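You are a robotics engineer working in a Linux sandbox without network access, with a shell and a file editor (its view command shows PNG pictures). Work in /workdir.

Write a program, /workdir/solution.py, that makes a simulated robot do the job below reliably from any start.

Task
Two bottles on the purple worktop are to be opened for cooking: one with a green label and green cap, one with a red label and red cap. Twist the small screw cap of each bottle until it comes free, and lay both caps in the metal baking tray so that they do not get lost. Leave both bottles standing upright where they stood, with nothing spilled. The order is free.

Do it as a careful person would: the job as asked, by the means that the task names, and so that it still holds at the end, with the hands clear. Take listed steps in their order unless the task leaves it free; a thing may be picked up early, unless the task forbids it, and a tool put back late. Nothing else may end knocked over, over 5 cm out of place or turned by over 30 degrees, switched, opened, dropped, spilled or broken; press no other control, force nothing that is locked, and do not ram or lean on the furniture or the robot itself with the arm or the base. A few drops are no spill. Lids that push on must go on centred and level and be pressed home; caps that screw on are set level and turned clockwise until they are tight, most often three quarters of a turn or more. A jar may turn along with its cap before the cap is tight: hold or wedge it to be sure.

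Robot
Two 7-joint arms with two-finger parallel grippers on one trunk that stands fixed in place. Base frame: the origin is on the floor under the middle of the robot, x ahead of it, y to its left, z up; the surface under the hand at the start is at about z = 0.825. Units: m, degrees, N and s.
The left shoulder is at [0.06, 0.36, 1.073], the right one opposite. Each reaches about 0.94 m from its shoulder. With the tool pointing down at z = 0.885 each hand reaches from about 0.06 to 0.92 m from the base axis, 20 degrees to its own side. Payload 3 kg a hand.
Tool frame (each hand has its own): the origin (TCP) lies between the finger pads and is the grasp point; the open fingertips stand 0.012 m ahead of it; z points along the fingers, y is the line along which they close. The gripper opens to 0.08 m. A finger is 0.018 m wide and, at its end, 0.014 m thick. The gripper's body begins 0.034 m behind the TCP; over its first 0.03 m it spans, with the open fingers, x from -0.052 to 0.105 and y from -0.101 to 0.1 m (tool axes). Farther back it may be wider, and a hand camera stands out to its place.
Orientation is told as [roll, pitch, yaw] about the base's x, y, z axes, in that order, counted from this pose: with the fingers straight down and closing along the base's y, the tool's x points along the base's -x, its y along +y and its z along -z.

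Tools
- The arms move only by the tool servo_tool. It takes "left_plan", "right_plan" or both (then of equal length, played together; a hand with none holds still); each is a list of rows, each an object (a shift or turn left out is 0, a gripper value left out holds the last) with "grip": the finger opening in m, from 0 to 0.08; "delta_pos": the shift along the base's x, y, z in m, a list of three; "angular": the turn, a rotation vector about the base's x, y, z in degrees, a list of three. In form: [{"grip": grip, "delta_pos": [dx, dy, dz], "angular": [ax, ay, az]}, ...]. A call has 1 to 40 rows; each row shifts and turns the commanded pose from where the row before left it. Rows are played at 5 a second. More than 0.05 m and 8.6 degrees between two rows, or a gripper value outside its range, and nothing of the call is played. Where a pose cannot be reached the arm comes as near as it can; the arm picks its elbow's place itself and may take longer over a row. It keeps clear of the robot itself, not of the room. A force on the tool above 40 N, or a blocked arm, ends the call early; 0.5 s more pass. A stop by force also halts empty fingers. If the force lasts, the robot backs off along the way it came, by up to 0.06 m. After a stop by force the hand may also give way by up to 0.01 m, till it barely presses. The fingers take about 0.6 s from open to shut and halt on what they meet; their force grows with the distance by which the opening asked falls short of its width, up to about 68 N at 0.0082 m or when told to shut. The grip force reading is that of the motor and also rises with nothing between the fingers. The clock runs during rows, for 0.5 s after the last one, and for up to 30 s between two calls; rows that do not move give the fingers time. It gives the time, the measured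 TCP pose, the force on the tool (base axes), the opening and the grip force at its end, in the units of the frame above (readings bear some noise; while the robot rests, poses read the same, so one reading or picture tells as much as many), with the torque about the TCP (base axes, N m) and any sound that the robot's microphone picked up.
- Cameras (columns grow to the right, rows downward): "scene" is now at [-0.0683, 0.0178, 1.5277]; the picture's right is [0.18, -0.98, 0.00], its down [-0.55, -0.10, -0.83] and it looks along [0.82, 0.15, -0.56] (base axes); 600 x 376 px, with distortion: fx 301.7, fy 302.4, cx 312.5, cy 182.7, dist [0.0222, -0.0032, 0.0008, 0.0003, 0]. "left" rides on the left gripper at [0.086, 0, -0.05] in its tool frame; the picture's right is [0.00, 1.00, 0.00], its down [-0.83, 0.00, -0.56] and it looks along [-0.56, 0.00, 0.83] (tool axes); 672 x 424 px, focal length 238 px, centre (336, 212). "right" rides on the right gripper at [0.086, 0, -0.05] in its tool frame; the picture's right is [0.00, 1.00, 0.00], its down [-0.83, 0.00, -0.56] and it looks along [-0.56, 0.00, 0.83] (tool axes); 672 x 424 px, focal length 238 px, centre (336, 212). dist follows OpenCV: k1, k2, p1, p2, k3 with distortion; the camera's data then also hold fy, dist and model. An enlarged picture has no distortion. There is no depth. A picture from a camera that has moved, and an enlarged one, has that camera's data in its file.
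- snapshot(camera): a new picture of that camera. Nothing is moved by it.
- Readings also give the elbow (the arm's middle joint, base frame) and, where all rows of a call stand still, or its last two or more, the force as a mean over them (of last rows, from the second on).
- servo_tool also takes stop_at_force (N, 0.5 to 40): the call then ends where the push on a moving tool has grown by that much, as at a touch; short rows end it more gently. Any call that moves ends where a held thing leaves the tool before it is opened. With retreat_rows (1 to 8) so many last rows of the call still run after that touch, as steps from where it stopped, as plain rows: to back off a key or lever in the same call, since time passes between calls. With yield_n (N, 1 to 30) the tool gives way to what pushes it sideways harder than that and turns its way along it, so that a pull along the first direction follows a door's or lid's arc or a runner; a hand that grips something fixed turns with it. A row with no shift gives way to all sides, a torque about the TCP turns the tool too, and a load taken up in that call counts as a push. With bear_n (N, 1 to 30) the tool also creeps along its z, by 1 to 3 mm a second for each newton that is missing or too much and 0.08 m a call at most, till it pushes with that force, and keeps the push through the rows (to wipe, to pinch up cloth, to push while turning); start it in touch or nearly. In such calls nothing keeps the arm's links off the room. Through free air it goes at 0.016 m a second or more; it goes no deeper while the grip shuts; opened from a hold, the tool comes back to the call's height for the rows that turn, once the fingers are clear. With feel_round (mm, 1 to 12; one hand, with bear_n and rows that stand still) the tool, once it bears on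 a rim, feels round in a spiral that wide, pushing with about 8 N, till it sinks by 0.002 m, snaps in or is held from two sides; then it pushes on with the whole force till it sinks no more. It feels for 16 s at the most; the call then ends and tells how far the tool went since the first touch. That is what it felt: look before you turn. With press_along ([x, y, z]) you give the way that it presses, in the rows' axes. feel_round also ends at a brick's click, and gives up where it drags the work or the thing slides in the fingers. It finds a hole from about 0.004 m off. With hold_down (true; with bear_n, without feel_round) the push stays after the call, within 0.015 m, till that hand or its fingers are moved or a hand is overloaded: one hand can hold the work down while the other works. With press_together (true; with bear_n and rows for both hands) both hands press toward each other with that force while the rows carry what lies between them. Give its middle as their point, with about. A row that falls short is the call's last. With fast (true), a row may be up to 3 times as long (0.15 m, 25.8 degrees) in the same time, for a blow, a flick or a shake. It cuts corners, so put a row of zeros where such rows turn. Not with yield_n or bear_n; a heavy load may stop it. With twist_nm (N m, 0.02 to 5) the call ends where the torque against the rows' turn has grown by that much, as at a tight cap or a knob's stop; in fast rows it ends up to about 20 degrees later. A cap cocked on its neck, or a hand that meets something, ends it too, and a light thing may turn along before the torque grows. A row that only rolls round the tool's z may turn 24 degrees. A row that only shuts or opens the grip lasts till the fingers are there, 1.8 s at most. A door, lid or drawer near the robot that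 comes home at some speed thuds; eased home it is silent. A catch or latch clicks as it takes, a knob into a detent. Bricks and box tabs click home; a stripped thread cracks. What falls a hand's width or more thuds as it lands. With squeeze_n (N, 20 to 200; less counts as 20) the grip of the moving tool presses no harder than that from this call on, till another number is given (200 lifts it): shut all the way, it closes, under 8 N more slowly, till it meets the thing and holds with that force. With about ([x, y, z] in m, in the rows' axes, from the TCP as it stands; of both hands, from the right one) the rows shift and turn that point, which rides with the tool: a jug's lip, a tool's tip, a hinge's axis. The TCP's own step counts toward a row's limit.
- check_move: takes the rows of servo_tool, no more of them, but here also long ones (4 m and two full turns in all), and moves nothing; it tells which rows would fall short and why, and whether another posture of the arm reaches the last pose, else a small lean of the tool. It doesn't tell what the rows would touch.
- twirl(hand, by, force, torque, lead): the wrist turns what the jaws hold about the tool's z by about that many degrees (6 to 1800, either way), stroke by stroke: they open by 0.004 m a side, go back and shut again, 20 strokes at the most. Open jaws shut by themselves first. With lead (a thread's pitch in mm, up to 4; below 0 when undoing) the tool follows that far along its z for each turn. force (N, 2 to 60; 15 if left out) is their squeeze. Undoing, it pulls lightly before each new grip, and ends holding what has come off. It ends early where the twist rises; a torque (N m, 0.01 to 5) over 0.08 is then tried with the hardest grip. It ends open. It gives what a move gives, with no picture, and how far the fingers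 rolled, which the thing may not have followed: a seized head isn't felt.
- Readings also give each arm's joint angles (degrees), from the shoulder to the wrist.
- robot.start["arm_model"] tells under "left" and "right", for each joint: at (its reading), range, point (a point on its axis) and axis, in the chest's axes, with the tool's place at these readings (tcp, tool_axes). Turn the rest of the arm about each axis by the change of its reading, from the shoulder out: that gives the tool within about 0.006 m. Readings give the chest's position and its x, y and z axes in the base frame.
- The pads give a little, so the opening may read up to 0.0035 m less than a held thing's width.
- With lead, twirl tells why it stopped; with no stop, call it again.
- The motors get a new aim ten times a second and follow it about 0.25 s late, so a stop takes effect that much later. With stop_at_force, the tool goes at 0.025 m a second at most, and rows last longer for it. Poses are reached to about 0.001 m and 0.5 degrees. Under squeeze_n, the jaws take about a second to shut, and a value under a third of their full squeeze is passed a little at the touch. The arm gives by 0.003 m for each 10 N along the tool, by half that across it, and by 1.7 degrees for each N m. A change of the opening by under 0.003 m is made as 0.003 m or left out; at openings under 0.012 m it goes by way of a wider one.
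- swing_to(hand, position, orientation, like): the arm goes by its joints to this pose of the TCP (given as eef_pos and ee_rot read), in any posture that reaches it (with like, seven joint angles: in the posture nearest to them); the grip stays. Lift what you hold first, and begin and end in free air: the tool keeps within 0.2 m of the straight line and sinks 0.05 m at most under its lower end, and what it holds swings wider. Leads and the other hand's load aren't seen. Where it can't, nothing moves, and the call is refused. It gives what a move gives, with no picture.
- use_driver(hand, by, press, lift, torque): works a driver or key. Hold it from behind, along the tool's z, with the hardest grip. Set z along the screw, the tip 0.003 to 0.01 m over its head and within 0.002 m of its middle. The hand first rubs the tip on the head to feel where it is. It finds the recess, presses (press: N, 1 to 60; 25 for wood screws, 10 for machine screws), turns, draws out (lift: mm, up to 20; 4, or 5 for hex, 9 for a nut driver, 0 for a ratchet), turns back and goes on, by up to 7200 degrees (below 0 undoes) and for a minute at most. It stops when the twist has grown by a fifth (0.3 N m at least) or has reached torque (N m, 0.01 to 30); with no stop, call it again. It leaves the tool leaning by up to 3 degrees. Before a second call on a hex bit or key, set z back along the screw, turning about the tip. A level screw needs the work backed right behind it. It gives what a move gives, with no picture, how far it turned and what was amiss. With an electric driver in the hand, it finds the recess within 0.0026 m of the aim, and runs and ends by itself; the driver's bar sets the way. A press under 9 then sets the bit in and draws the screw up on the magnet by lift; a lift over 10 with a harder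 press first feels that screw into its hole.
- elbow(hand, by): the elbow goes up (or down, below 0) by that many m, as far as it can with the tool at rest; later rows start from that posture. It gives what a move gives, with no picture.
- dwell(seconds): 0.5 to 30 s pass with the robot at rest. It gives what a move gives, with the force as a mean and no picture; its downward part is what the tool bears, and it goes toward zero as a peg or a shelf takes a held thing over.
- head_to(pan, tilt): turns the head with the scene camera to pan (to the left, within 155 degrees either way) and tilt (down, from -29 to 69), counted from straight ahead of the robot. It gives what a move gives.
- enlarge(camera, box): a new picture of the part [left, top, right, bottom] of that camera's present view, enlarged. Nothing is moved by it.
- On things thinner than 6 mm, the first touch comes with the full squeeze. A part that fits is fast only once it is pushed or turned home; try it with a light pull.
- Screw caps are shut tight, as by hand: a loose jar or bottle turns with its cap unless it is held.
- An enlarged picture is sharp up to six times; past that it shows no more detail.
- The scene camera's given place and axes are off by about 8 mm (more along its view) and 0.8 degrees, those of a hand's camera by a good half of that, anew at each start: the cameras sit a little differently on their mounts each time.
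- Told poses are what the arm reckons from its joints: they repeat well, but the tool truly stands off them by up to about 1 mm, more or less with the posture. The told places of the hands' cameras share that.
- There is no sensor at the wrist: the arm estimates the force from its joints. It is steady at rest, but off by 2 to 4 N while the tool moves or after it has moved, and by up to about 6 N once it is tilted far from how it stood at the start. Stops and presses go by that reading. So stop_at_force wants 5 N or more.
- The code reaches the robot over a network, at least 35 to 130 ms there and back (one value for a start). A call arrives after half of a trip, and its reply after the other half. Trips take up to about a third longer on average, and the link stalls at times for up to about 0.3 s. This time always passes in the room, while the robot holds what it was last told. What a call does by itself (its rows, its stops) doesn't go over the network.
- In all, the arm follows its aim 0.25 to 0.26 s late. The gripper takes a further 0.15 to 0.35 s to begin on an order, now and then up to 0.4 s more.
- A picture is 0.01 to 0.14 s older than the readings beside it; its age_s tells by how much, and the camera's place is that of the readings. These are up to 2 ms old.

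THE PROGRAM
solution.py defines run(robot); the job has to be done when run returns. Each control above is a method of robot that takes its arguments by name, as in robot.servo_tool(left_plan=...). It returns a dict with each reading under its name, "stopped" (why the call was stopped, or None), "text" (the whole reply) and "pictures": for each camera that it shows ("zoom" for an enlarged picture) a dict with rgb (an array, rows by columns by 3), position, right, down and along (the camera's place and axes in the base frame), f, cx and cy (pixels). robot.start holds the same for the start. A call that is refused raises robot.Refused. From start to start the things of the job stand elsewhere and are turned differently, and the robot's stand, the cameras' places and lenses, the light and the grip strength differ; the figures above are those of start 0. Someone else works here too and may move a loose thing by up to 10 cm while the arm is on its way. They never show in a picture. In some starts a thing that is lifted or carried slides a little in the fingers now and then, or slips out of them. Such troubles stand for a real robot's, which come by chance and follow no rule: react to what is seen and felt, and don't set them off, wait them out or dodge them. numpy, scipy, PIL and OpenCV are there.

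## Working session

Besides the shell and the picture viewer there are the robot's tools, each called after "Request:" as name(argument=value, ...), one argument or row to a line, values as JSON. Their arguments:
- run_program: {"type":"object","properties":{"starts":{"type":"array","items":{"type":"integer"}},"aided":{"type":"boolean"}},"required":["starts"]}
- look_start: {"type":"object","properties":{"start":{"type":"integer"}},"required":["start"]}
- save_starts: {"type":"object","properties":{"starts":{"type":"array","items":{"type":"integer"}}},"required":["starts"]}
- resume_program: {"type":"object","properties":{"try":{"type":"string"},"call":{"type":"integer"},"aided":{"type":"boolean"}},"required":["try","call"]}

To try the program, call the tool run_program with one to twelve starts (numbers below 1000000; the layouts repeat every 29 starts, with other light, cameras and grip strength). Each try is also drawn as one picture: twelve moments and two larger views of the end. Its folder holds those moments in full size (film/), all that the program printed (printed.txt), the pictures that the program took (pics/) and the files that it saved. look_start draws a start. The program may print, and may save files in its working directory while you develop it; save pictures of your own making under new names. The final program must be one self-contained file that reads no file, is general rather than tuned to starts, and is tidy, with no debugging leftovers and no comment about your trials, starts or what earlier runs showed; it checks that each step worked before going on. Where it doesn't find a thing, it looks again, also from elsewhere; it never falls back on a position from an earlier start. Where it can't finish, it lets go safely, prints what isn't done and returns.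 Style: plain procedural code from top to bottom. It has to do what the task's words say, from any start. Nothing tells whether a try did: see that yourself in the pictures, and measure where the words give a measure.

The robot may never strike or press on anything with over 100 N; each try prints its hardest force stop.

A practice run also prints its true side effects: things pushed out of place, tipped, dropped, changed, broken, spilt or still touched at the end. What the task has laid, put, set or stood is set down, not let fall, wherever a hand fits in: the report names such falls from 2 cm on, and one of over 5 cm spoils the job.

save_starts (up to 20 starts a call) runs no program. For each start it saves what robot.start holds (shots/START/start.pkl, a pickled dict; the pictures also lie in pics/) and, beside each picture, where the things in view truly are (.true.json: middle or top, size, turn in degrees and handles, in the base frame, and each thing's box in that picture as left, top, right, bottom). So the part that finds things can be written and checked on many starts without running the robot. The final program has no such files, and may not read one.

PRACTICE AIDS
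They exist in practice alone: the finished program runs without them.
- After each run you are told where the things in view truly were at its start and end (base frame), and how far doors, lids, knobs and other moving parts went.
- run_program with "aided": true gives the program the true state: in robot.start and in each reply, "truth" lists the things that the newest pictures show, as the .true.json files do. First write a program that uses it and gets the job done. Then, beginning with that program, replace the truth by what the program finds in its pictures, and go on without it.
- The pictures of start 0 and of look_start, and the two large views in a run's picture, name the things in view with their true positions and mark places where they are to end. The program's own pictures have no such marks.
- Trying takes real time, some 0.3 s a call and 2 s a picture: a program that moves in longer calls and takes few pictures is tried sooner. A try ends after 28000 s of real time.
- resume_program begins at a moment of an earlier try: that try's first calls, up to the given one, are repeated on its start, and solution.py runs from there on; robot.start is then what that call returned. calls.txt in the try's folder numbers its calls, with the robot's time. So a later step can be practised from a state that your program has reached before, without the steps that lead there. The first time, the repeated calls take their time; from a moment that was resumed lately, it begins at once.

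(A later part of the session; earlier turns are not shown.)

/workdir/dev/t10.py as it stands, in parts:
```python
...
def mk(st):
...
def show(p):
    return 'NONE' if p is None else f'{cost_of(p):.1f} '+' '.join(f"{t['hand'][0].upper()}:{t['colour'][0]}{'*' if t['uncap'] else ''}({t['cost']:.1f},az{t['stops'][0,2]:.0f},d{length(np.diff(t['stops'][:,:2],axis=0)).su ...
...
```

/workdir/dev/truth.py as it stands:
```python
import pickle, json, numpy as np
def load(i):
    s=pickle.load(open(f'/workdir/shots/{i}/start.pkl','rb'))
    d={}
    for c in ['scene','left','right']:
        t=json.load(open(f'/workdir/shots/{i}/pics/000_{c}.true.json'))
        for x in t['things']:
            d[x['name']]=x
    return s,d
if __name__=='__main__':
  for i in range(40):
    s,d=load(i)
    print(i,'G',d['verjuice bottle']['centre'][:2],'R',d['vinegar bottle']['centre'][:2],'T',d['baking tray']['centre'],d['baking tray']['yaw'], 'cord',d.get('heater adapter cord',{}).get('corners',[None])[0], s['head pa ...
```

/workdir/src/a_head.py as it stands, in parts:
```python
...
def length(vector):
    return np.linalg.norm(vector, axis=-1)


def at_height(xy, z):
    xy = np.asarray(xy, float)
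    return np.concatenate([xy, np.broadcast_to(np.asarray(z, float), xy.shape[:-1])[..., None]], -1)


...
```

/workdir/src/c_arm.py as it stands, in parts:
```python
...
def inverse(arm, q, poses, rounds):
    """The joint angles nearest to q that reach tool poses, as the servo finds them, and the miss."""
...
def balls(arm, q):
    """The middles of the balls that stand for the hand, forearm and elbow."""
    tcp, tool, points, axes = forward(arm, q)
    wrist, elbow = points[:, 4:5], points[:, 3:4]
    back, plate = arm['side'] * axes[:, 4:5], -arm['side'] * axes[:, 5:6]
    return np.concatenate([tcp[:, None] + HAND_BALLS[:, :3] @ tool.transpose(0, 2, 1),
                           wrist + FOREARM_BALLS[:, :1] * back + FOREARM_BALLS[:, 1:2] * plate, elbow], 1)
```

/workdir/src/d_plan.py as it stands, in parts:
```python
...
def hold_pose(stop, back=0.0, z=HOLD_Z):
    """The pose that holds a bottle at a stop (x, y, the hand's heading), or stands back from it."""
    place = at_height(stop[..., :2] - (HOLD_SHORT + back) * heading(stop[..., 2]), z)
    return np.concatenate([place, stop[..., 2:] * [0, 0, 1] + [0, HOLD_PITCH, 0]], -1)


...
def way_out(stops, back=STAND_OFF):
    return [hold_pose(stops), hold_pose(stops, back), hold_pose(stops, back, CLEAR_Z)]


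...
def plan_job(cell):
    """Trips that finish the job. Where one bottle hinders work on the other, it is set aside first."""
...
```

```bash
cd /workdir && python3 dev/t10.py 2>&1 | tail -40; python3 dev/truth.py | head -29 | cut -c1-150
```

```text
{'left': array([  0.32, -40.11,  -7.86, 129.09,   5.15,  75.86, -34.97]), 'right': array([  0.35, -40.12,  -7.85, 129.09,   5.15,  75.86, -34.94])} [ -38.33    6.16    6.01  104.72   71.34  102.02 -114.64]
0 [ 0.5  -0.68] 4.8 L:g*(1.8,az-76,d0.58) L:r*(3.0,az-38,d0.51) 0.6s
1 [ 0.5  -0.63] 4.5 L:g*(3.4,az-78,d0.82) L:r*(1.0,az-82,d0.00) 1.1s
2 [ 0.5  -0.63] 5.7 L:g*(1.8,az-83,d0.50) R:r(1.5,az78,d0.21) L:r*(1.1,az-50,d0.00) R:r(1.3,az74,d0.21) 1.4s
3 [ 0.55 -0.68] 5.3 L:g*(1.5,az-91,d0.29) R:r(1.4,az76,d0.26) L:r*(1.0,az-57,d0.00) R:r(1.4,az74,d0.26) 2.0s
4 [ 0.5  -0.68] 3.3 L:g*(1.8,az-52,d0.53) L:r*(1.6,az-52,d0.31) 1.6s
5 [ 0.55 -0.68] 3.2 L:g*(1.8,az-51,d0.53) L:r*(1.4,az-52,d0.16) 0.9s
6 [ 0.55 -0.63] 5.3 L:g*(1.4,az-106,d0.15) R:r(1.4,az48,d0.26) L:r*(1.1,az-64,d0.00) R:r(1.4,az45,d0.26) 1.8s
7 [ 0.6  -0.73] 6.5 L:g(1.3,az-59,d0.24) R:r(1.3,az54,d0.23) L:r*(1.0,az-59,d0.00) R:r(1.3,az42,d0.23) L:g*(1.5,az-70,d0.24) 6.4s
8 [ 0.55 -0.73] 5.1 L:g*(1.8,az-53,d0.55) R:r(1.2,az29,d0.07) L:r*(1.0,az-63,d0.00) R:r(1.2,az31,d0.07) 3.3s
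9 [ 0.55 -0.73] 3.0 L:g*(1.0,az-85,d0.00) L:r*(2.0,az-77,d0.54) 0.8s
10 [ 0.55 -0.68] 4.9 L:r(1.4,az-83,d0.31) L:g*(2.0,az-67,d0.80) L:r*(1.4,az-99,d0.31) 2.9s
11 [ 0.5  -0.73] 3.3 L:g*(2.1,az-59,d0.04) L:r*(1.3,az-111,d0.00) 0.8s
12 [ 0.55 -0.68] 3.5 L:g*(1.9,az-54,d0.69) L:r*(1.6,az-55,d0.34) 1.7s
13 [ 0.55 -0.68] 5.2 R:g(1.4,az75,d0.25) L:g*(1.0,az-57,d0.00) R:g(1.4,az50,d0.25) L:r*(1.5,az-101,d0.30) 2.0s
14 [ 0.55 -0.68] 4.2 L:g*(1.4,az-58,d0.21) L:r*(2.7,az-52,d0.00) 0.6s
15 [ 0.55 -0.63] 3.5 L:g*(1.0,az-87,d0.00) L:r*(2.5,az-99,d0.32) 0.6s
16 [ 0.5  -0.68] 4.9 L:g*(1.5,az-86,d0.22) R:r(1.2,az64,d0.10) L:r*(1.0,az-63,d0.00) R:r(1.2,az62,d0.10) 1.3s
17 [ 0.6  -0.68] 4.8 L:g(1.6,az-65,d0.48) L:r*(1.7,az-59,d0.37) L:g*(1.6,az-65,d0.48) 4.0s
18 [ 0.5  -0.63] 3.5 L:g*(1.0,az-64,d0.00) L:r*(2.4,az-128,d0.00) 0.8s
19 [ 0.6  -0.73] 6.1 R:r(1.5,az62,d0.31) L:g*(1.7,az-85,d0.52) R:r(1.4,az61,d0.25) L:r*(1.4,az-52,d0.13) 2.0s
20 [ 0.55 -0.68] 5.7 L:g*(1.8,az-81,d0.62) R:r(1.4,az54,d0.25) L:r*(1.0,az-69,d0.00) R:r(1.4,az54,d0.25) 1.7s
21 [ 0.55 -0.68] 5.1 L:r(1.4,az-57,d0.30) L:g*(2.0,az-56,d0.81) L:r*(1.6,az-58,d0.38) 4.4s
22 [ 0.55 -0.68] 2.6 L:g*(1.6,az-53,d0.40) L:r*(1.0,az-90,d0.00) 0.9s
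23 [ 0.55 -0.68] 5.9 L:r*(1.5,az-52,d0.13) R:g(1.8,az105,d0.31) L:g*(1.0,az-64,d0.00) R:g(1.7,az64,d0.31) 1.8s
24 [ 0.55 -0.73] 4.7 L:g*(1.1,az-104,d0.00) L:r*(3.5,az-99,d0.22) 2.8s
25 [ 0.6  -0.68] 5.1 L:g(1.5,az-47,d0.39) L:r*(1.7,az-59,d0.44) L:g*(1.9,az-41,d0.62) 2.4s
26 [ 0.55 -0.73] 6.2 L:g(1.7,az-68,d0.59) L:r*(1.5,az-68,d0.10) R:r(1.2,az42,d0.10) L:g*(1.8,az-69,d0.59) 10.3s
27 [ 0.5  -0.68] 2.6 L:g*(1.0,az-75,d0.00) L:r*(1.6,az-69,d0.23) 1.0s
28 [ 0.6  -0.63] 5.0 L:r*(1.4,az-77,d0.10) R:g(1.3,az53,d0.18) L:g*(1.0,az-66,d0.00) R:g(1.3,az48,d0.18) 1.2s
0 G [0.63, 0.381] R [0.813, 0.086] T [0.663, -0.138, 0.837] 170.0 cord None [10.5, 33.9] [] 0.347
1 G [0.827, 0.279] R [0.547, 0.102] T [0.688, -0.414, 0.837] 54.0 cord None [-8.0, 43.6] [] 0.331
2 G [0.605, 0.368] R [0.77, 0.153] T [0.655, -0.141, 0.837] -21.0 cord None [13.5, 34.0] [] 0.271
3 G [0.727, 0.124] R [0.845, 0.058] T [0.725, -0.431, 0.837] 47.0 cord [1.1, -0.439, 1.183] [-21.6, 31.7] [] 0.135
4 G [0.718, 0.31] R [0.831, -0.055] T [0.684, -0.463, 0.837] -94.0 cord [1.1, -0.439, 1.183] [2.1, 43.5] [] 0.382
5 G [0.779, 0.241] R [0.734, -0.004] T [0.789, -0.39, 0.837] 101.0 cord None [-3.3, 33.5] [] 0.249
6 G [0.624, 0.133] R [0.853, -0.107] T [0.71, -0.403, 0.837] -171.0 cord None [-1.0, 27.9] [] 0.332
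7 G [0.63, 0.046] R [0.94, -0.171] T [0.765, -0.524, 0.837] -54.0 cord [1.15, -0.489, 1.183] [4.1, 36.2] [] 0.378
8 G [0.891, 0.106] R [0.769, -0.304] T [0.719, -0.507, 0.837] -7.0 cord [1.1, -0.489, 1.183] [-7.6, 32.6] [] 0.428
9 G [0.583, -0.029] R [0.861, 0.012] T [0.81, -0.396, 0.837] -82.0 cord None [11.0, 37.4] [] 0.281
10 G [0.86, 0.351] R [0.578, -0.008] T [0.811, -0.28, 0.837] 95.0 cord None [6.6, 37.5] [] 0.457
11 G [0.573, -0.085] R [0.686, -0.052] T [0.684, -0.515, 0.837] 136.0 cord [1.05, -0.489, 1.183] [-10.6, 31.7] [] 0.118
12 G [0.736, 0.362] R [0.814, 0.011] T [0.696, -0.459, 0.837] -104.0 cord None [10.5, 39.0] [] 0.36
13 G [0.841, 0.046] R [0.681, 0.17] T [0.727, -0.41, 0.837] 108.0 cord None [-12.8, 48.1] [] 0.202
14 G [0.694, 0.1] R [0.677, -0.152] T [0.692, -0.49, 0.837] 56.0 cord [1.1, -0.439, 1.183] [-16.4, 47.0] [] 0.253
15 G [0.611, -0.082] R [0.765, -0.1] T [0.726, -0.431, 0.837] -88.0 cord [1.1, -0.389, 1.183] [-8.4, 46.0] [] 0.155
16 G [0.674, 0.141] R [0.655, -0.046] T [0.726, -0.247, 0.837] 6.0 cord None [-15.2, 35.6] [] 0.188
17 G [0.629, -0.044] R [0.865, -0.084] T [0.777, -0.431, 0.837] -23.0 cord [1.15, -0.439, 1.183] [-9.7, 36.8] [] 0.239
18 G [0.558, 0.1] R [0.565, -0.233] T [0.738, -0.473, 0.837] -5.0 cord [1.05, -0.439, 1.183] [-18.0, 36.9] [] 0.333
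19 G [0.765, 0.196] R [0.643, 0.092] T [0.779, -0.325, 0.837] 74.0 cord None [-3.6, 29.4] [] 0.16
20 G [0.73, 0.324] R [0.86, 0.095] T [0.771, -0.293, 0.837] 124.0 cord None [0.2, 42.0] [] 0.263
21 G [0.892, 0.332] R [0.646, 0.135] T [0.759, -0.417, 0.837] 15.0 cord None [-3.7, 35.9] [] 0.315
22 G [0.783, 0.14] R [0.626, -0.141] T [0.703, -0.497, 0.837] 73.0 cord None [-11.8, 40.5] [] 0.322
23 G [0.741, 0.079] R [0.644, 0.125] T [0.68, -0.516, 0.837] -104.0 cord None [1.1, 44.2] [] 0.107
24 G [0.587, 0.101] R [0.755, -0.083] T [0.74, -0.593, 0.837] -100.0 cord [1.1, -0.489, 1.183] [-2.5, 42.1] [] 0.249
25 G [0.691, 0.093] R [0.865, 0.023] T [0.732, -0.364, 0.837] -110.0 cord None [-20.3, 42.2] [] 0.188
26 G [0.576, -0.256] R [0.795, -0.208] T [0.682, -0.604, 0.837] -86.0 cord [1.1, -0.489, 1.183] [-1.6, 47.5] [] 0.224
27 G [0.582, -0.157] R [0.82, -0.134] T [0.711, -0.422, 0.837] -12.0 cord [1.05, -0.439, 1.183] [-15.5, 31.1] [] 0.239
28 G [0.636, -0.12] R [0.709, -0.004] T [0.76, -0.53, 0.837] 45.0 cord None [-26.2, 36.5] [] 0.137
```

View /workdir/start0/pics/000_scene.png

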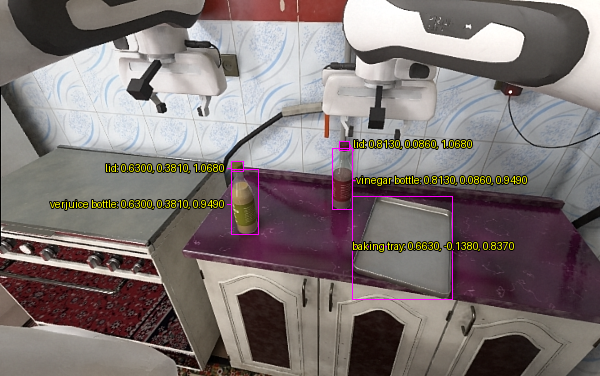

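```bash
cd /workdir && ls runs runs/004_start7/pics; cat runs/004_start7/printed.txt | cut -c1-600 | head -60; cat runs/004_start7/calls.txt | cut -c1-200
```

```text
runs:
003_start0
004_start7
005_start0
005_start1
005_start11
005_start15
005_start23
005_start26
005_start3
005_start8

runs/004_start7/pics:
000_left.json
000_left.png
000_right.json
000_right.png
000_scene.json
000_scene.png
005_left.json
005_left.png
011_left.json
011_left.png
016_right.json
016_right.png
017_scene.json
017_scene.png
019_right.json
019_right.png
021_right.json
021_right.png
035_scene.json
035_scene.png
038_scene.json
038_scene.png
039_right.json
039_right.png
[[  -8.65496824  -15.52444093   19.67105196  140.17392958  108.46656885
    53.34665736 -125.39054107]] [2.13675694e-16]
swing t=5.4 pos=[0.57, 0.1498, 1.1497] rot=[-1.4, -78.0, -58.7] F=[-0.2, 0.4, 0.6] M=[0.16, 0.24, 0.19] w=0.0802 gf=0.1 q=[-5.8, -15.1, 17.0, 140.0, 108.1, 52.8, -125.4] stopped=None [] 
      verj [0.63, 0.046, 0.949] y170.0 t0 | vine [0.94, -0.171, 0.949] y21.0 t0 | lid [0.63, 0.046, 1.068] y170.0 t0
pre t=7.4 pos=[0.5698, 0.1495, 0.9507] rot=[2.5, -78.4, -62.2] F=[0.4, 0.8, 0.8] M=[0.21, 0.24, 0.09] w=0.0802 gf=0.0 q=[-5.9, 10.5, 16.0, 141.5, 120.9, 59.3, -157.5] stopped=None ["left joints allow a turn about the tool's z of: [50.0, -360.0]"] 
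      verj [0.63, 0.046, 0.949] y170.0 t0 | vine [0.94, -0.171, 0.949] y21.0 t0 | lid [0.63, 0.046, 1.068] y170.0 t0
in0.012 t=9.6 pos=[0.6244, 0.0567, 0.9497] rot=[0.5, -77.7, -60.9] F=[-0.3, 2.8, 0.1] M=[-0.07, 0.35, 0.13] w=0.0802 gf=0.0 q=[-1.4, 21.3, 22.5, 125.4, 126.2, 48.0, -157.7] stopped=None ["left joints allow a turn about the tool's z of: [50.0, -360.0]"] 
      verj [0.63, 0.046, 0.949] y170.0 t0 | vine [0.94, -0.171, 0.949] y21.0 t0 | lid [0.63, 0.046, 1.068] y170.0 t0 | lid [0.94, -0.171, 1.068] y21.0 t0
in0.008 t=10.4 pos=[0.6256, 0.053, 0.9499] rot=[-2.8, -77.9, -57.1] F=[0.8, 1.8, 1.2] M=[0.03, 0.33, -0.11] w=0.0802 gf=0.1 q=[-1.1, 21.7, 22.7, 125.0, 127.2, 47.8, -157.6] stopped=None ["left joints allow a turn about the tool's z of: [50.0, -360.0]"] 
      verj [0.63, 0.046, 0.949] y170.0 t0 | vine [0.94, -0.171, 0.949] y21.0 t0 | lid [0.63, 0.046, 1.068] y170.0 t0 | lid [0.94, -0.171, 1.068] y21.0 t0
in0.005 t=11.2 pos=[0.6275, 0.0508, 0.9504] rot=[2.2, -77.9, -62.0] F=[0.0, 2.8, 0.2] M=[0.1, 0.26, 0.0] w=0.0802 gf=0.1 q=[-0.8, 22.0, 22.6, 124.5, 127.5, 47.3, -158.6] stopped=None ["left joints allow a turn about the tool's z of: [50.0, -360.0]"] 
      verj [0.63, 0.046, 0.949] y170.0 t0 | vine [0.94, -0.171, 0.949] y21.0 t0 | lid [0.63, 0.046, 1.068] y170.0 t0 | lid [0.94, -0.171, 1.068] y21.0 t0
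in0.003 t=11.9 pos=[0.6288, 0.0486, 0.9502] rot=[-2.1, -78.2, -57.9] F=[-0.2, 3.2, -0.3] M=[-0.06, 0.26, -0.12] w=0.0802 gf=0.0 q=[-0.8, 22.4, 22.7, 124.1, 127.4, 47.6, -157.8] stopped=None ["left joints allow a turn about the tool's z of: [50.0, -360.0]"] 
      verj [0.63, 0.046, 0.949] y170.0 t0 | vine [0.94, -0.171, 0.949] y21.0 t0 | lid [0.63, 0.046, 1.068] y170.0 t0 | lid [0.94, -0.171, 1.068] y21.0 t0
grip t=13.9 pos=[0.6281, 0.048, 0.9501] rot=[-0.9, -78.3, -59.0] F=[-0.8, 2.4, -0.6] M=[-0.08, 0.18, -0.05] w=0.0635 gf=52.9 q=[-0.7, 22.4, 22.7, 124.2, 127.6, 47.7, -158.2] stopped=None ["left joints allow a turn about the tool's z of: [50.0, -360.0]"] 
      verj [0.63, 0.046, 0.949] y170.0 t0 | vine [0.94, -0.171, 0.949] y21.0 t0 | lid [0.631, 0.046, 1.069] y170.0 t0 | lid [0.94, -0.171, 1.068] y21.0 t0
dwell t=15.4 pos=[0.6281, 0.0481, 0.9501] rot=[-0.9, -78.3, -59.0] F=[-0.9, 2.5, -0.6] M=[-0.08, 0.2, -0.07] w=0.0635 gf=52.5 q=[-0.7, 22.4, 22.7, 124.2, 127.6, 47.7, -158.2] stopped=None [] 
      verj [0.63, 0.046, 0.949] y170.0 t0 | vine [0.94, -0.171, 0.949] y21.0 t0 | lid [0.631, 0.046, 1.069] y170.0 t0 | lid [0.94, -0.171, 1.068] y21.0 t0
above t=19.0 pos=[0.6302, 0.0459, 1.1893] rot=[0.0, -0.1, -0.1] F=[-1.4, -0.6, -0.9] M=[0.01, -0.38, -0.12] w=0.0802 gf=0.0 q=[25.1, 30.8, 16.5, 58.6, -8.5, 91.5, 39.2] stopped=None ["right joints allow a turn about the tool's z of: [80.0, -260.0]"] 
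      verj [0.63, 0.046, 0.949] y170.0 t0 | vine [0.94, -0.171, 0.949] y21.0 t0 | lid [0.63, 0.046, 1.069] y170.0 t0 | lid [0.94, -0.171, 1.068] y21.0 t0
above t=20.5 pos=[0.6303, 0.0458, 1.0974] rot=[0.0, -0.1, 0.0] F=[-0.8, 0.1, 1.0] M=[0.02, -0.13, -0.04] w=0.0502 gf=0.1 q=[23.4, 28.4, 16.2, 76.1, -7.9, 76.6, 39.6] stopped=None ["right joints allow a turn about the tool's z of: [80.0, -260.0]"] 
      verj [0.63, 0.046, 0.949] y170.0 t0 | vine [0.94, -0.171, 0.949] y21.0 t0 | lid [0.63, 0.046, 1.069] y170.0 t0 | lid [0.94, -0.171, 1.068] y21.0 t0
at t=21.8 pos=[0.6303, 0.046, 1.0706] rot=[0.0, -0.1, 0.0] F=[-1.7, 0.6, 1.0] M=[-0.17, -0.35, -0.04] w=0.0502 gf=0.0 q=[23.3, 28.7, 16.0, 79.4, -8.0, 72.9, 39.8] stopped=None ["right joints allow a turn about the tool's z of: [80.0, -260.0]"] 
      verj [0.63, 0.046, 0.949] y170.0 t0 | vine [0.94, -0.171, 0.949] y21.0 t0 | lid [0.631, 0.046, 1.069] y170.0 t0 | lid [0.94, -0.171, 1.068] y21.0 t0
every row is in reach
right hand would fall short: row 4, 5, 6, 7 (row 4: joint 7 at its end (1 is at the shoulder); short by 0.0 m and 6.0 degrees; another posture of the arm reaches the last pose)
grip t=23.5 pos=[0.6299, 0.0465, 1.0714] rot=[0.0, 0.2, -0.1] F=[-1.6, 1.1, -0.1] M=[-0.03, -0.31, -0.05] w=0.0334 gf=36.5 q=[23.3, 28.9, 16.1, 79.0, -7.9, 73.3, 39.8] stopped=None ["right joints allow a turn about the tool's z of: [80.0, -260.0]"] 
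      verj [0.63, 0.046, 0.949] y169.0 t0 | vine [0.94, -0.171, 0.949] y21.0 t0 | lid [0.631, 0.046, 1.069] y169.0 t0 | lid [0.94, -0.171, 1.068] y21.0 t0
turn t=24.5 pos=[0.6302, 0.0463, 1.0715] rot=[0.0, 0.3, 5.0] F=[-1.7, 1.9, 0.6] M=[-0.04, -0.29, -0.63] w=0.0334 gf=37.3 q=[22.8, 29.1, 16.7, 78.8, -8.2, 73.6, 34.9] stopped=None ["right joints allow a turn about the tool's z of: [90.0, -260.0]"] 
      verj [0.631, 0.046, 0.949] y171.0 t0 | vine [0.94, -0.171, 0.949] y21.0 t0 | lid [0.631, 0.046, 1.069] y174.0 t0 | lid [0.94, -0.171, 1.068] y21.0 t0
     left [-1.3, -0.4, -0.2] [0.15, 0.24, 0.53] 0.0635 52.4
turn t=25.5 pos=[0.6299, 0.0466, 1.0715] rot=[0.0, 0.4, 11.1] F=[-2.2, 1.0, 2.5] M=[-0.15, -0.22, -0.56] w=0.0334 gf=37.7 q=[22.2, 29.3, 17.6, 78.6, -8.7, 73.8, 29.1] stopped=None ["right joints allow a turn about the tool's z of: [100.0, -250.0]"] 
      verj [0.63, 0.046, 0.949] y170.0 t0 | vine [0.94, -0.171, 0.949] y21.0 t0 | lid [0.631, 0.046, 1.069] y-180.0 t0 | lid [0.94, -0.171, 1.068] y21.0 t0
     left [-1.3, 0.3, -0.3] [0.09, 0.22, 0.47] 0.0635 52.6
turn t=26.4 pos=[0.6303, 0.0466, 1.0716] rot=[0.0, 0.6, 17.6] F=[-2.5, -0.5, 2.2] M=[0.0, -0.24, -0.4] w=0.0334 gf=37.2 q=[21.6, 29.6, 18.5, 78.2, -9.2, 74.2, 22.8] stopped=None ["right joints allow a turn about the tool's z of: [100.0, -250.0]"] 
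      verj [0.631, 0.046, 0.949] y170.0 t0 | vine [0.94, -0.171, 0.949] y21.0 t0 | lid [0.631, 0.046, 1.069] y-174.0 t0 | lid [0.94, -0.171, 1.068] y21.0 t0
     left [-0.5, 1.6, -0.5] [-0.01, 0.34, 0.32] 0.0635 52.6
turn t=27.4 pos=[0.63, 0.0465, 1.0716] rot=[0.0, 0.4, 23.6] F=[-1.5, -0.1, 1.7] M=[0.1, -0.11, -0.31] w=0.0334 gf=36.8 q=[20.9, 29.5, 19.3, 78.5, -9.6, 74.0, 17.0] stopped=None ["right joints allow a turn about the tool's z of: [110.0, -240.0]"] 
      verj [0.63, 0.046, 0.949] y170.0 t0 | vine [0.94, -0.171, 0.949] y21.0 t0 | lid [0.631, 0.046, 1.069] y-168.0 t0 | lid [0.94, -0.171, 1.068] y21.0 t0
     left [0.1, 2.2, -0.1] [0.11, 0.2, 0.13] 0.0635 52.3
turn t=28.4 pos=[0.6298, 0.0465, 1.0718] rot=[0.0, 0.3, 40.3] F=[-1.6, -1.1, 2.6] M=[0.09, -0.36, -0.08] w=0.0334 gf=37.6 q=[19.3, 29.7, 21.6, 78.6, -11.0, 74.0, 1.1] stopped=None ["right joints allow a turn about the tool's z of: [120.0, -220.0]"] 
      verj [0.63, 0.046, 0.949] y170.0 t0 | vine [0.94, -0.171, 0.949] y21.0 t0 | lid [0.63, 0.046, 1.069] y-151.0 t0 | lid [0.94, -0.171, 1.068] y21.0 t0
     left [-0.1, 2.7, 0.0] [0.1, 0.16, -0.06] 0.0635 51.7
turn t=29.3 pos=[0.6301, 0.0464, 1.0721] rot=[-0.1, 0.3, 56.0] F=[0.0, 1.0, 3.0] M=[-0.22, -0.13, -0.14] w=0.0334 gf=37.2 q=[17.7, 30.0, 23.8, 78.7, -12.2, 74.1, -14.0] stopped=None ["right joints allow a turn about the tool's z of: [140.0, -210.0]"] 
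      verj [0.63, 0.046, 0.949] y169.0 t0 | vine [0.94, -0.171, 0.949] y21.0 t0 | lid [0.63, 0.046, 1.069] y-135.0 t0 | lid [0.94, -0.171, 1.068] y21.0 t0
     left [-0.2, 2.9, -0.1] [0.1, 0.14, -0.07] 0.0635 52.1
turn t=30.3 pos=[0.6302, 0.0463, 1.0722] rot=[-0.1, 0.3, 72.0] F=[0.3, 0.5, 3.1] M=[-0.02, -0.12, -0.19] w=0.0334 gf=37.2 q=[16.1, 30.4, 26.0, 78.7, -13.5, 74.2, -29.3] stopped=None ["right joints allow a turn about the tool's z of: [160.0, -190.0]"] 
      verj [0.63, 0.046, 0.949] y169.0 t0 | vine [0.94, -0.171, 0.949] y21.0 t0 | lid [0.63, 0.046, 1.069] y-119.0 t0 | lid [0.94, -0.171, 1.068] y21.0 t0
     left [-0.9, 3.2, -0.2] [0.13, 0.08, -0.04] 0.0635 52.1
turn t=31.2 pos=[0.6304, 0.0463, 1.0724] rot=[-0.1, 0.3, 88.3] F=[-0.1, 0.4, 2.2] M=[-0.2, -0.11, -0.1] w=0.0334 gf=37.2 q=[14.4, 30.8, 28.3, 78.6, -14.9, 74.3, -44.9] stopped=None ["right joints allow a turn about the tool's z of: [170.0, -180.0]"] 
      verj [0.63, 0.046, 0.949] y169.0 t0 | vine [0.94, -0.171, 0.949] y21.0 t0 | lid [0.63, 0.046, 1.069] y-103.0 t0 | lid [0.94, -0.171, 1.068] y21.0 t0
     left [-0.9, 3.5, -0.1] [0.17, 0.19, -0.07] 0.0635 52.0
twirl t=54.9 pos=[0.6306, 0.0475, 1.0804] rot=[-0.1, -0.1, -112.1] F=[-1.0, 1.5, -1.3] M=[-0.16, -0.22, -0.14] w=0.0334 gf=21.3 q=[0.8, 37.3, 49.6, 76.6, -28.0, 78.7, -198.0] stopped=it has come off its thread and is still held ['fingers rolled: -340.0', 'strokes: 3', 'stopped: it has come off its thread and is still held'] 
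      verj [0.631, 0.046, 0.949] y169.0 t0 | vine [0.94, -0.171, 0.949] y21.0 t0 | lid [0.631, 0.047, 1.077] y-123.0 t1
1 1.4 s servo_tool
2 5.4 s swing_to
3 7.4 s servo_tool
4 7.5 s snapshot
5 9.6 s servo_tool
6 10.4 s servo_tool
7 11.2 s servo_tool
8 11.9 s servo_tool
9 12.0 s snapshot
10 13.9 s servo_tool
11 15.4 s dwell
12 19.0 s servo_tool
13 19.1 s snapshot
14 19.1 s snapshot
15 20.5 s servo_tool
16 20.6 s snapshot
17 21.8 s servo_tool
18 21.8 s snapshot
19 21.9 s check_move
20 22.0 s check_move
21 23.5 s servo_tool
22 24.5 s servo_tool
23 25.5 s servo_tool
24 26.4 s servo_tool
25 27.4 s servo_tool
26 28.4 s servo_tool
27 29.3 s servo_tool
28 30.3 s servo_tool
29 31.2 s servo_tool
30 31.3 s snapshot
31 54.9 s twirl
32 55.0 s snapshot
33 55.0 s snapshot
```

```bash
cd /workdir && cat > dev/t11.py <<'EOF'
exec(open('dev/t10.py').read().split("if __name__")[0])
def explain(cell,trip,others):
    hand=trip['hand']; arm=cell['arms'][hand]; s=trip['stops']
    route=[hold_pose(s[0],STAND_OFF,CLEAR_Z),hold_pose(s[0],STAND_OFF)]+[hold_pose(x) for x in s]+way_out(s[-1])[1:]
    q=trip['first'][None]
    oa=balls(cell['arms'][OTHER[hand]],cell['lookout'][OTHER[hand]][None])[0]
    for k,(a,b) in enumerate(zip(route,route[1:])):
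        worst=(9,);wp=(999,)
        for u in np.linspace(0,1,12):
            q,miss=inverse(arm,q,(a+(b-a)*u)[None],3)
            pl=np.minimum(q-arm['range'][0],arm['range'][1]-q)[0]; pl[3]=min(pl[3],q[0,3]-30)
            wp=min(wp,(round(pl.min(),1),int(pl.argmin())+1))
            m=balls(arm,q)[0]; x,y,z=m.T
            (front,right),(back,left)=cell['worktop']
            g={'back':back+.07-x,'right':y-right+.06,'stove':np.maximum(z-TOP-.005,left+.11-y),'cord':np.maximum.reduce([front+.2-x,y-right-.18,TOP+.24-z]),'arm':(cdist(m,oa)-BALL_RADII).min(1)-.015}
            for xy in others: g['bottle']=length(m-at_height(np.broadcast_to(xy,(len(x),2)),np.minimum(z,TOP+.225)))-BOTTLE_R
            for n,v in g.items(): worst=min(worst,(round(float((v-BALL_RADII).min()),3),n,int((v-BALL_RADII).argmin())))
        print('   seg',k,worst,wp)
    print('  stops',s)
for st,i in [(0,1),(1,0),(14,1),(18,1),(24,1),(15,1),(11,0)]:
    cell=mk(st); p=plan_job(cell); print(st,show(p)); t=p[i]
    explain(cell,t,[cell['bottles'][OTHER[t['colour']]]['at']])
EOF
python3 dev/t11.py
```

```text
0 4.8 L:g*(1.8,az-76,d0.58) L:r*(3.0,az-38,d0.51)
   seg 0 (0.018, 'bottle', 20) (np.float64(20.7), 5)
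   seg 1 (0.018, 'bottle', 20) (np.float64(20.6), 5)
   seg 2 (0.047, 'bottle', 20) (np.float64(22.1), 5)
   seg 3 (0.047, 'bottle', 20) (np.float64(22.2), 5)
   seg 4 (0.018, 'bottle', 20) (np.float64(20.7), 5)
   seg 5 (0.018, 'bottle', 20) (np.float64(20.7), 5)
  stops [[  0.81   0.09 -37.99]
 [  0.56   0.1  -59.47]
 [  0.81   0.09 -37.99]]
1 4.5 L:g*(3.4,az-78,d0.82) L:r*(1.0,az-82,d0.00)
   seg 0 (0.117, 'back', 2) (np.float64(32.3), 4)
   seg 1 (0.101, 'back', 2) (np.float64(43.0), 4)
   seg 2 (0.018, 'bottle', 19) (np.float64(42.6), 4)
   seg 3 (0.018, 'bottle', 19) (np.float64(42.6), 4)
   seg 4 (0.101, 'back', 2) (np.float64(43.0), 4)
   seg 5 (0.117, 'back', 2) (np.float64(32.3), 4)
  stops [[  0.83   0.28 -78.03]
 [  0.74  -0.12 -87.22]
 [  0.83   0.28 -78.03]]
14 4.2 L:g*(1.4,az-58,d0.21) L:r*(2.7,az-52,d0.00)
   seg 0 (0.031, 'bottle', 5) (np.float64(8.6), 5)
   seg 1 (0.031, 'bottle', 5) (np.float64(8.6), 5)
   seg 2 (0.035, 'bottle', 20) (np.float64(9.8), 5)
   seg 3 (0.035, 'bottle', 20) (np.float64(9.8), 5)
   seg 4 (0.031, 'bottle', 5) (np.float64(8.6), 5)
   seg 5 (0.031, 'bottle', 5) (np.float64(8.6), 5)
  stops [[  0.68  -0.15 -51.69]
 [  0.68  -0.15 -51.69]
 [  0.68  -0.15 -51.69]]
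18 3.5 L:g*(1.0,az-64,d0.00) L:r*(2.4,az-128,d0.00)
   seg 0 (0.018, 'bottle', 23) (np.float64(6.0), 4)
   seg 1 (0.018, 'bottle', 23) (np.float64(26.7), 4)
   seg 2 (0.034, 'bottle', 23) (np.float64(31.6), 4)
   seg 3 (0.034, 'bottle', 23) (np.float64(31.6), 4)
   seg 4 (0.018, 'bottle', 23) (np.float64(26.7), 4)
   seg 5 (0.018, 'bottle', 23) (np.float64(6.0), 4)
  stops [[   0.56   -0.23 -127.58]
 [   0.56   -0.23 -127.58]
 [   0.56   -0.23 -127.58]]
24 4.7 L:g*(1.1,az-104,d0.00) L:r*(3.5,az-99,d0.22)
   seg 0 (0.055, 'bottle', 11) (np.float64(22.7), 4)
   seg 1 (0.026, 'bottle', 19) (np.float64(30.2), 4)
   seg 2 (0.01, 'bottle', 22) (np.float64(17.9), 4)
   seg 3 (0.01, 'bottle', 22) (np.float64(17.9), 4)
   seg 4 (0.026, 'bottle', 19) (np.float64(30.2), 4)
   seg 5 (0.055, 'bottle', 11) (np.float64(22.8), 4)
  stops [[  0.76  -0.08 -98.52]
 [  0.73  -0.19 -98.52]
 [  0.76  -0.08 -98.52]]
15 3.5 L:g*(1.0,az-87,d0.00) L:r*(2.5,az-99,d0.32)
   seg 0 (0.093, 'bottle', 7) (np.float64(10.1), 4)
   seg 1 (0.038, 'bottle', 9) (np.float64(20.7), 4)
   seg 2 (0.035, 'bottle', 7) (np.float64(20.7), 4)
   seg 3 (0.035, 'bottle', 7) (np.float64(20.7), 4)
   seg 4 (0.038, 'bottle', 9) (np.float64(20.7), 4)
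   seg 5 (0.093, 'bottle', 7) (np.float64(10.1), 4)
  stops [[  0.77  -0.1  -99.14]
 [  0.67   0.03 -99.14]
 [  0.77  -0.1  -99.14]]
11 3.3 L:g*(2.1,az-59,d0.04) L:r*(1.3,az-111,d0.00)
   seg 0 (0.083, 'bottle', 0) (np.float64(18.2), 5)
   seg 1 (0.027, 'bottle', 0) (np.float64(15.7), 5)
   seg 2 (0.027, 'bottle', 0) (np.float64(15.6), 5)
   seg 3 (0.027, 'bottle', 0) (np.float64(15.6), 5)
   seg 4 (0.027, 'bottle', 0) (np.float64(15.7), 5)
   seg 5 (0.083, 'bottle', 0) (np.float64(18.2), 5)
  stops [[  0.57  -0.09 -58.94]
 [  0.56  -0.07 -58.94]
 [  0.57  -0.09 -58.94]]
```

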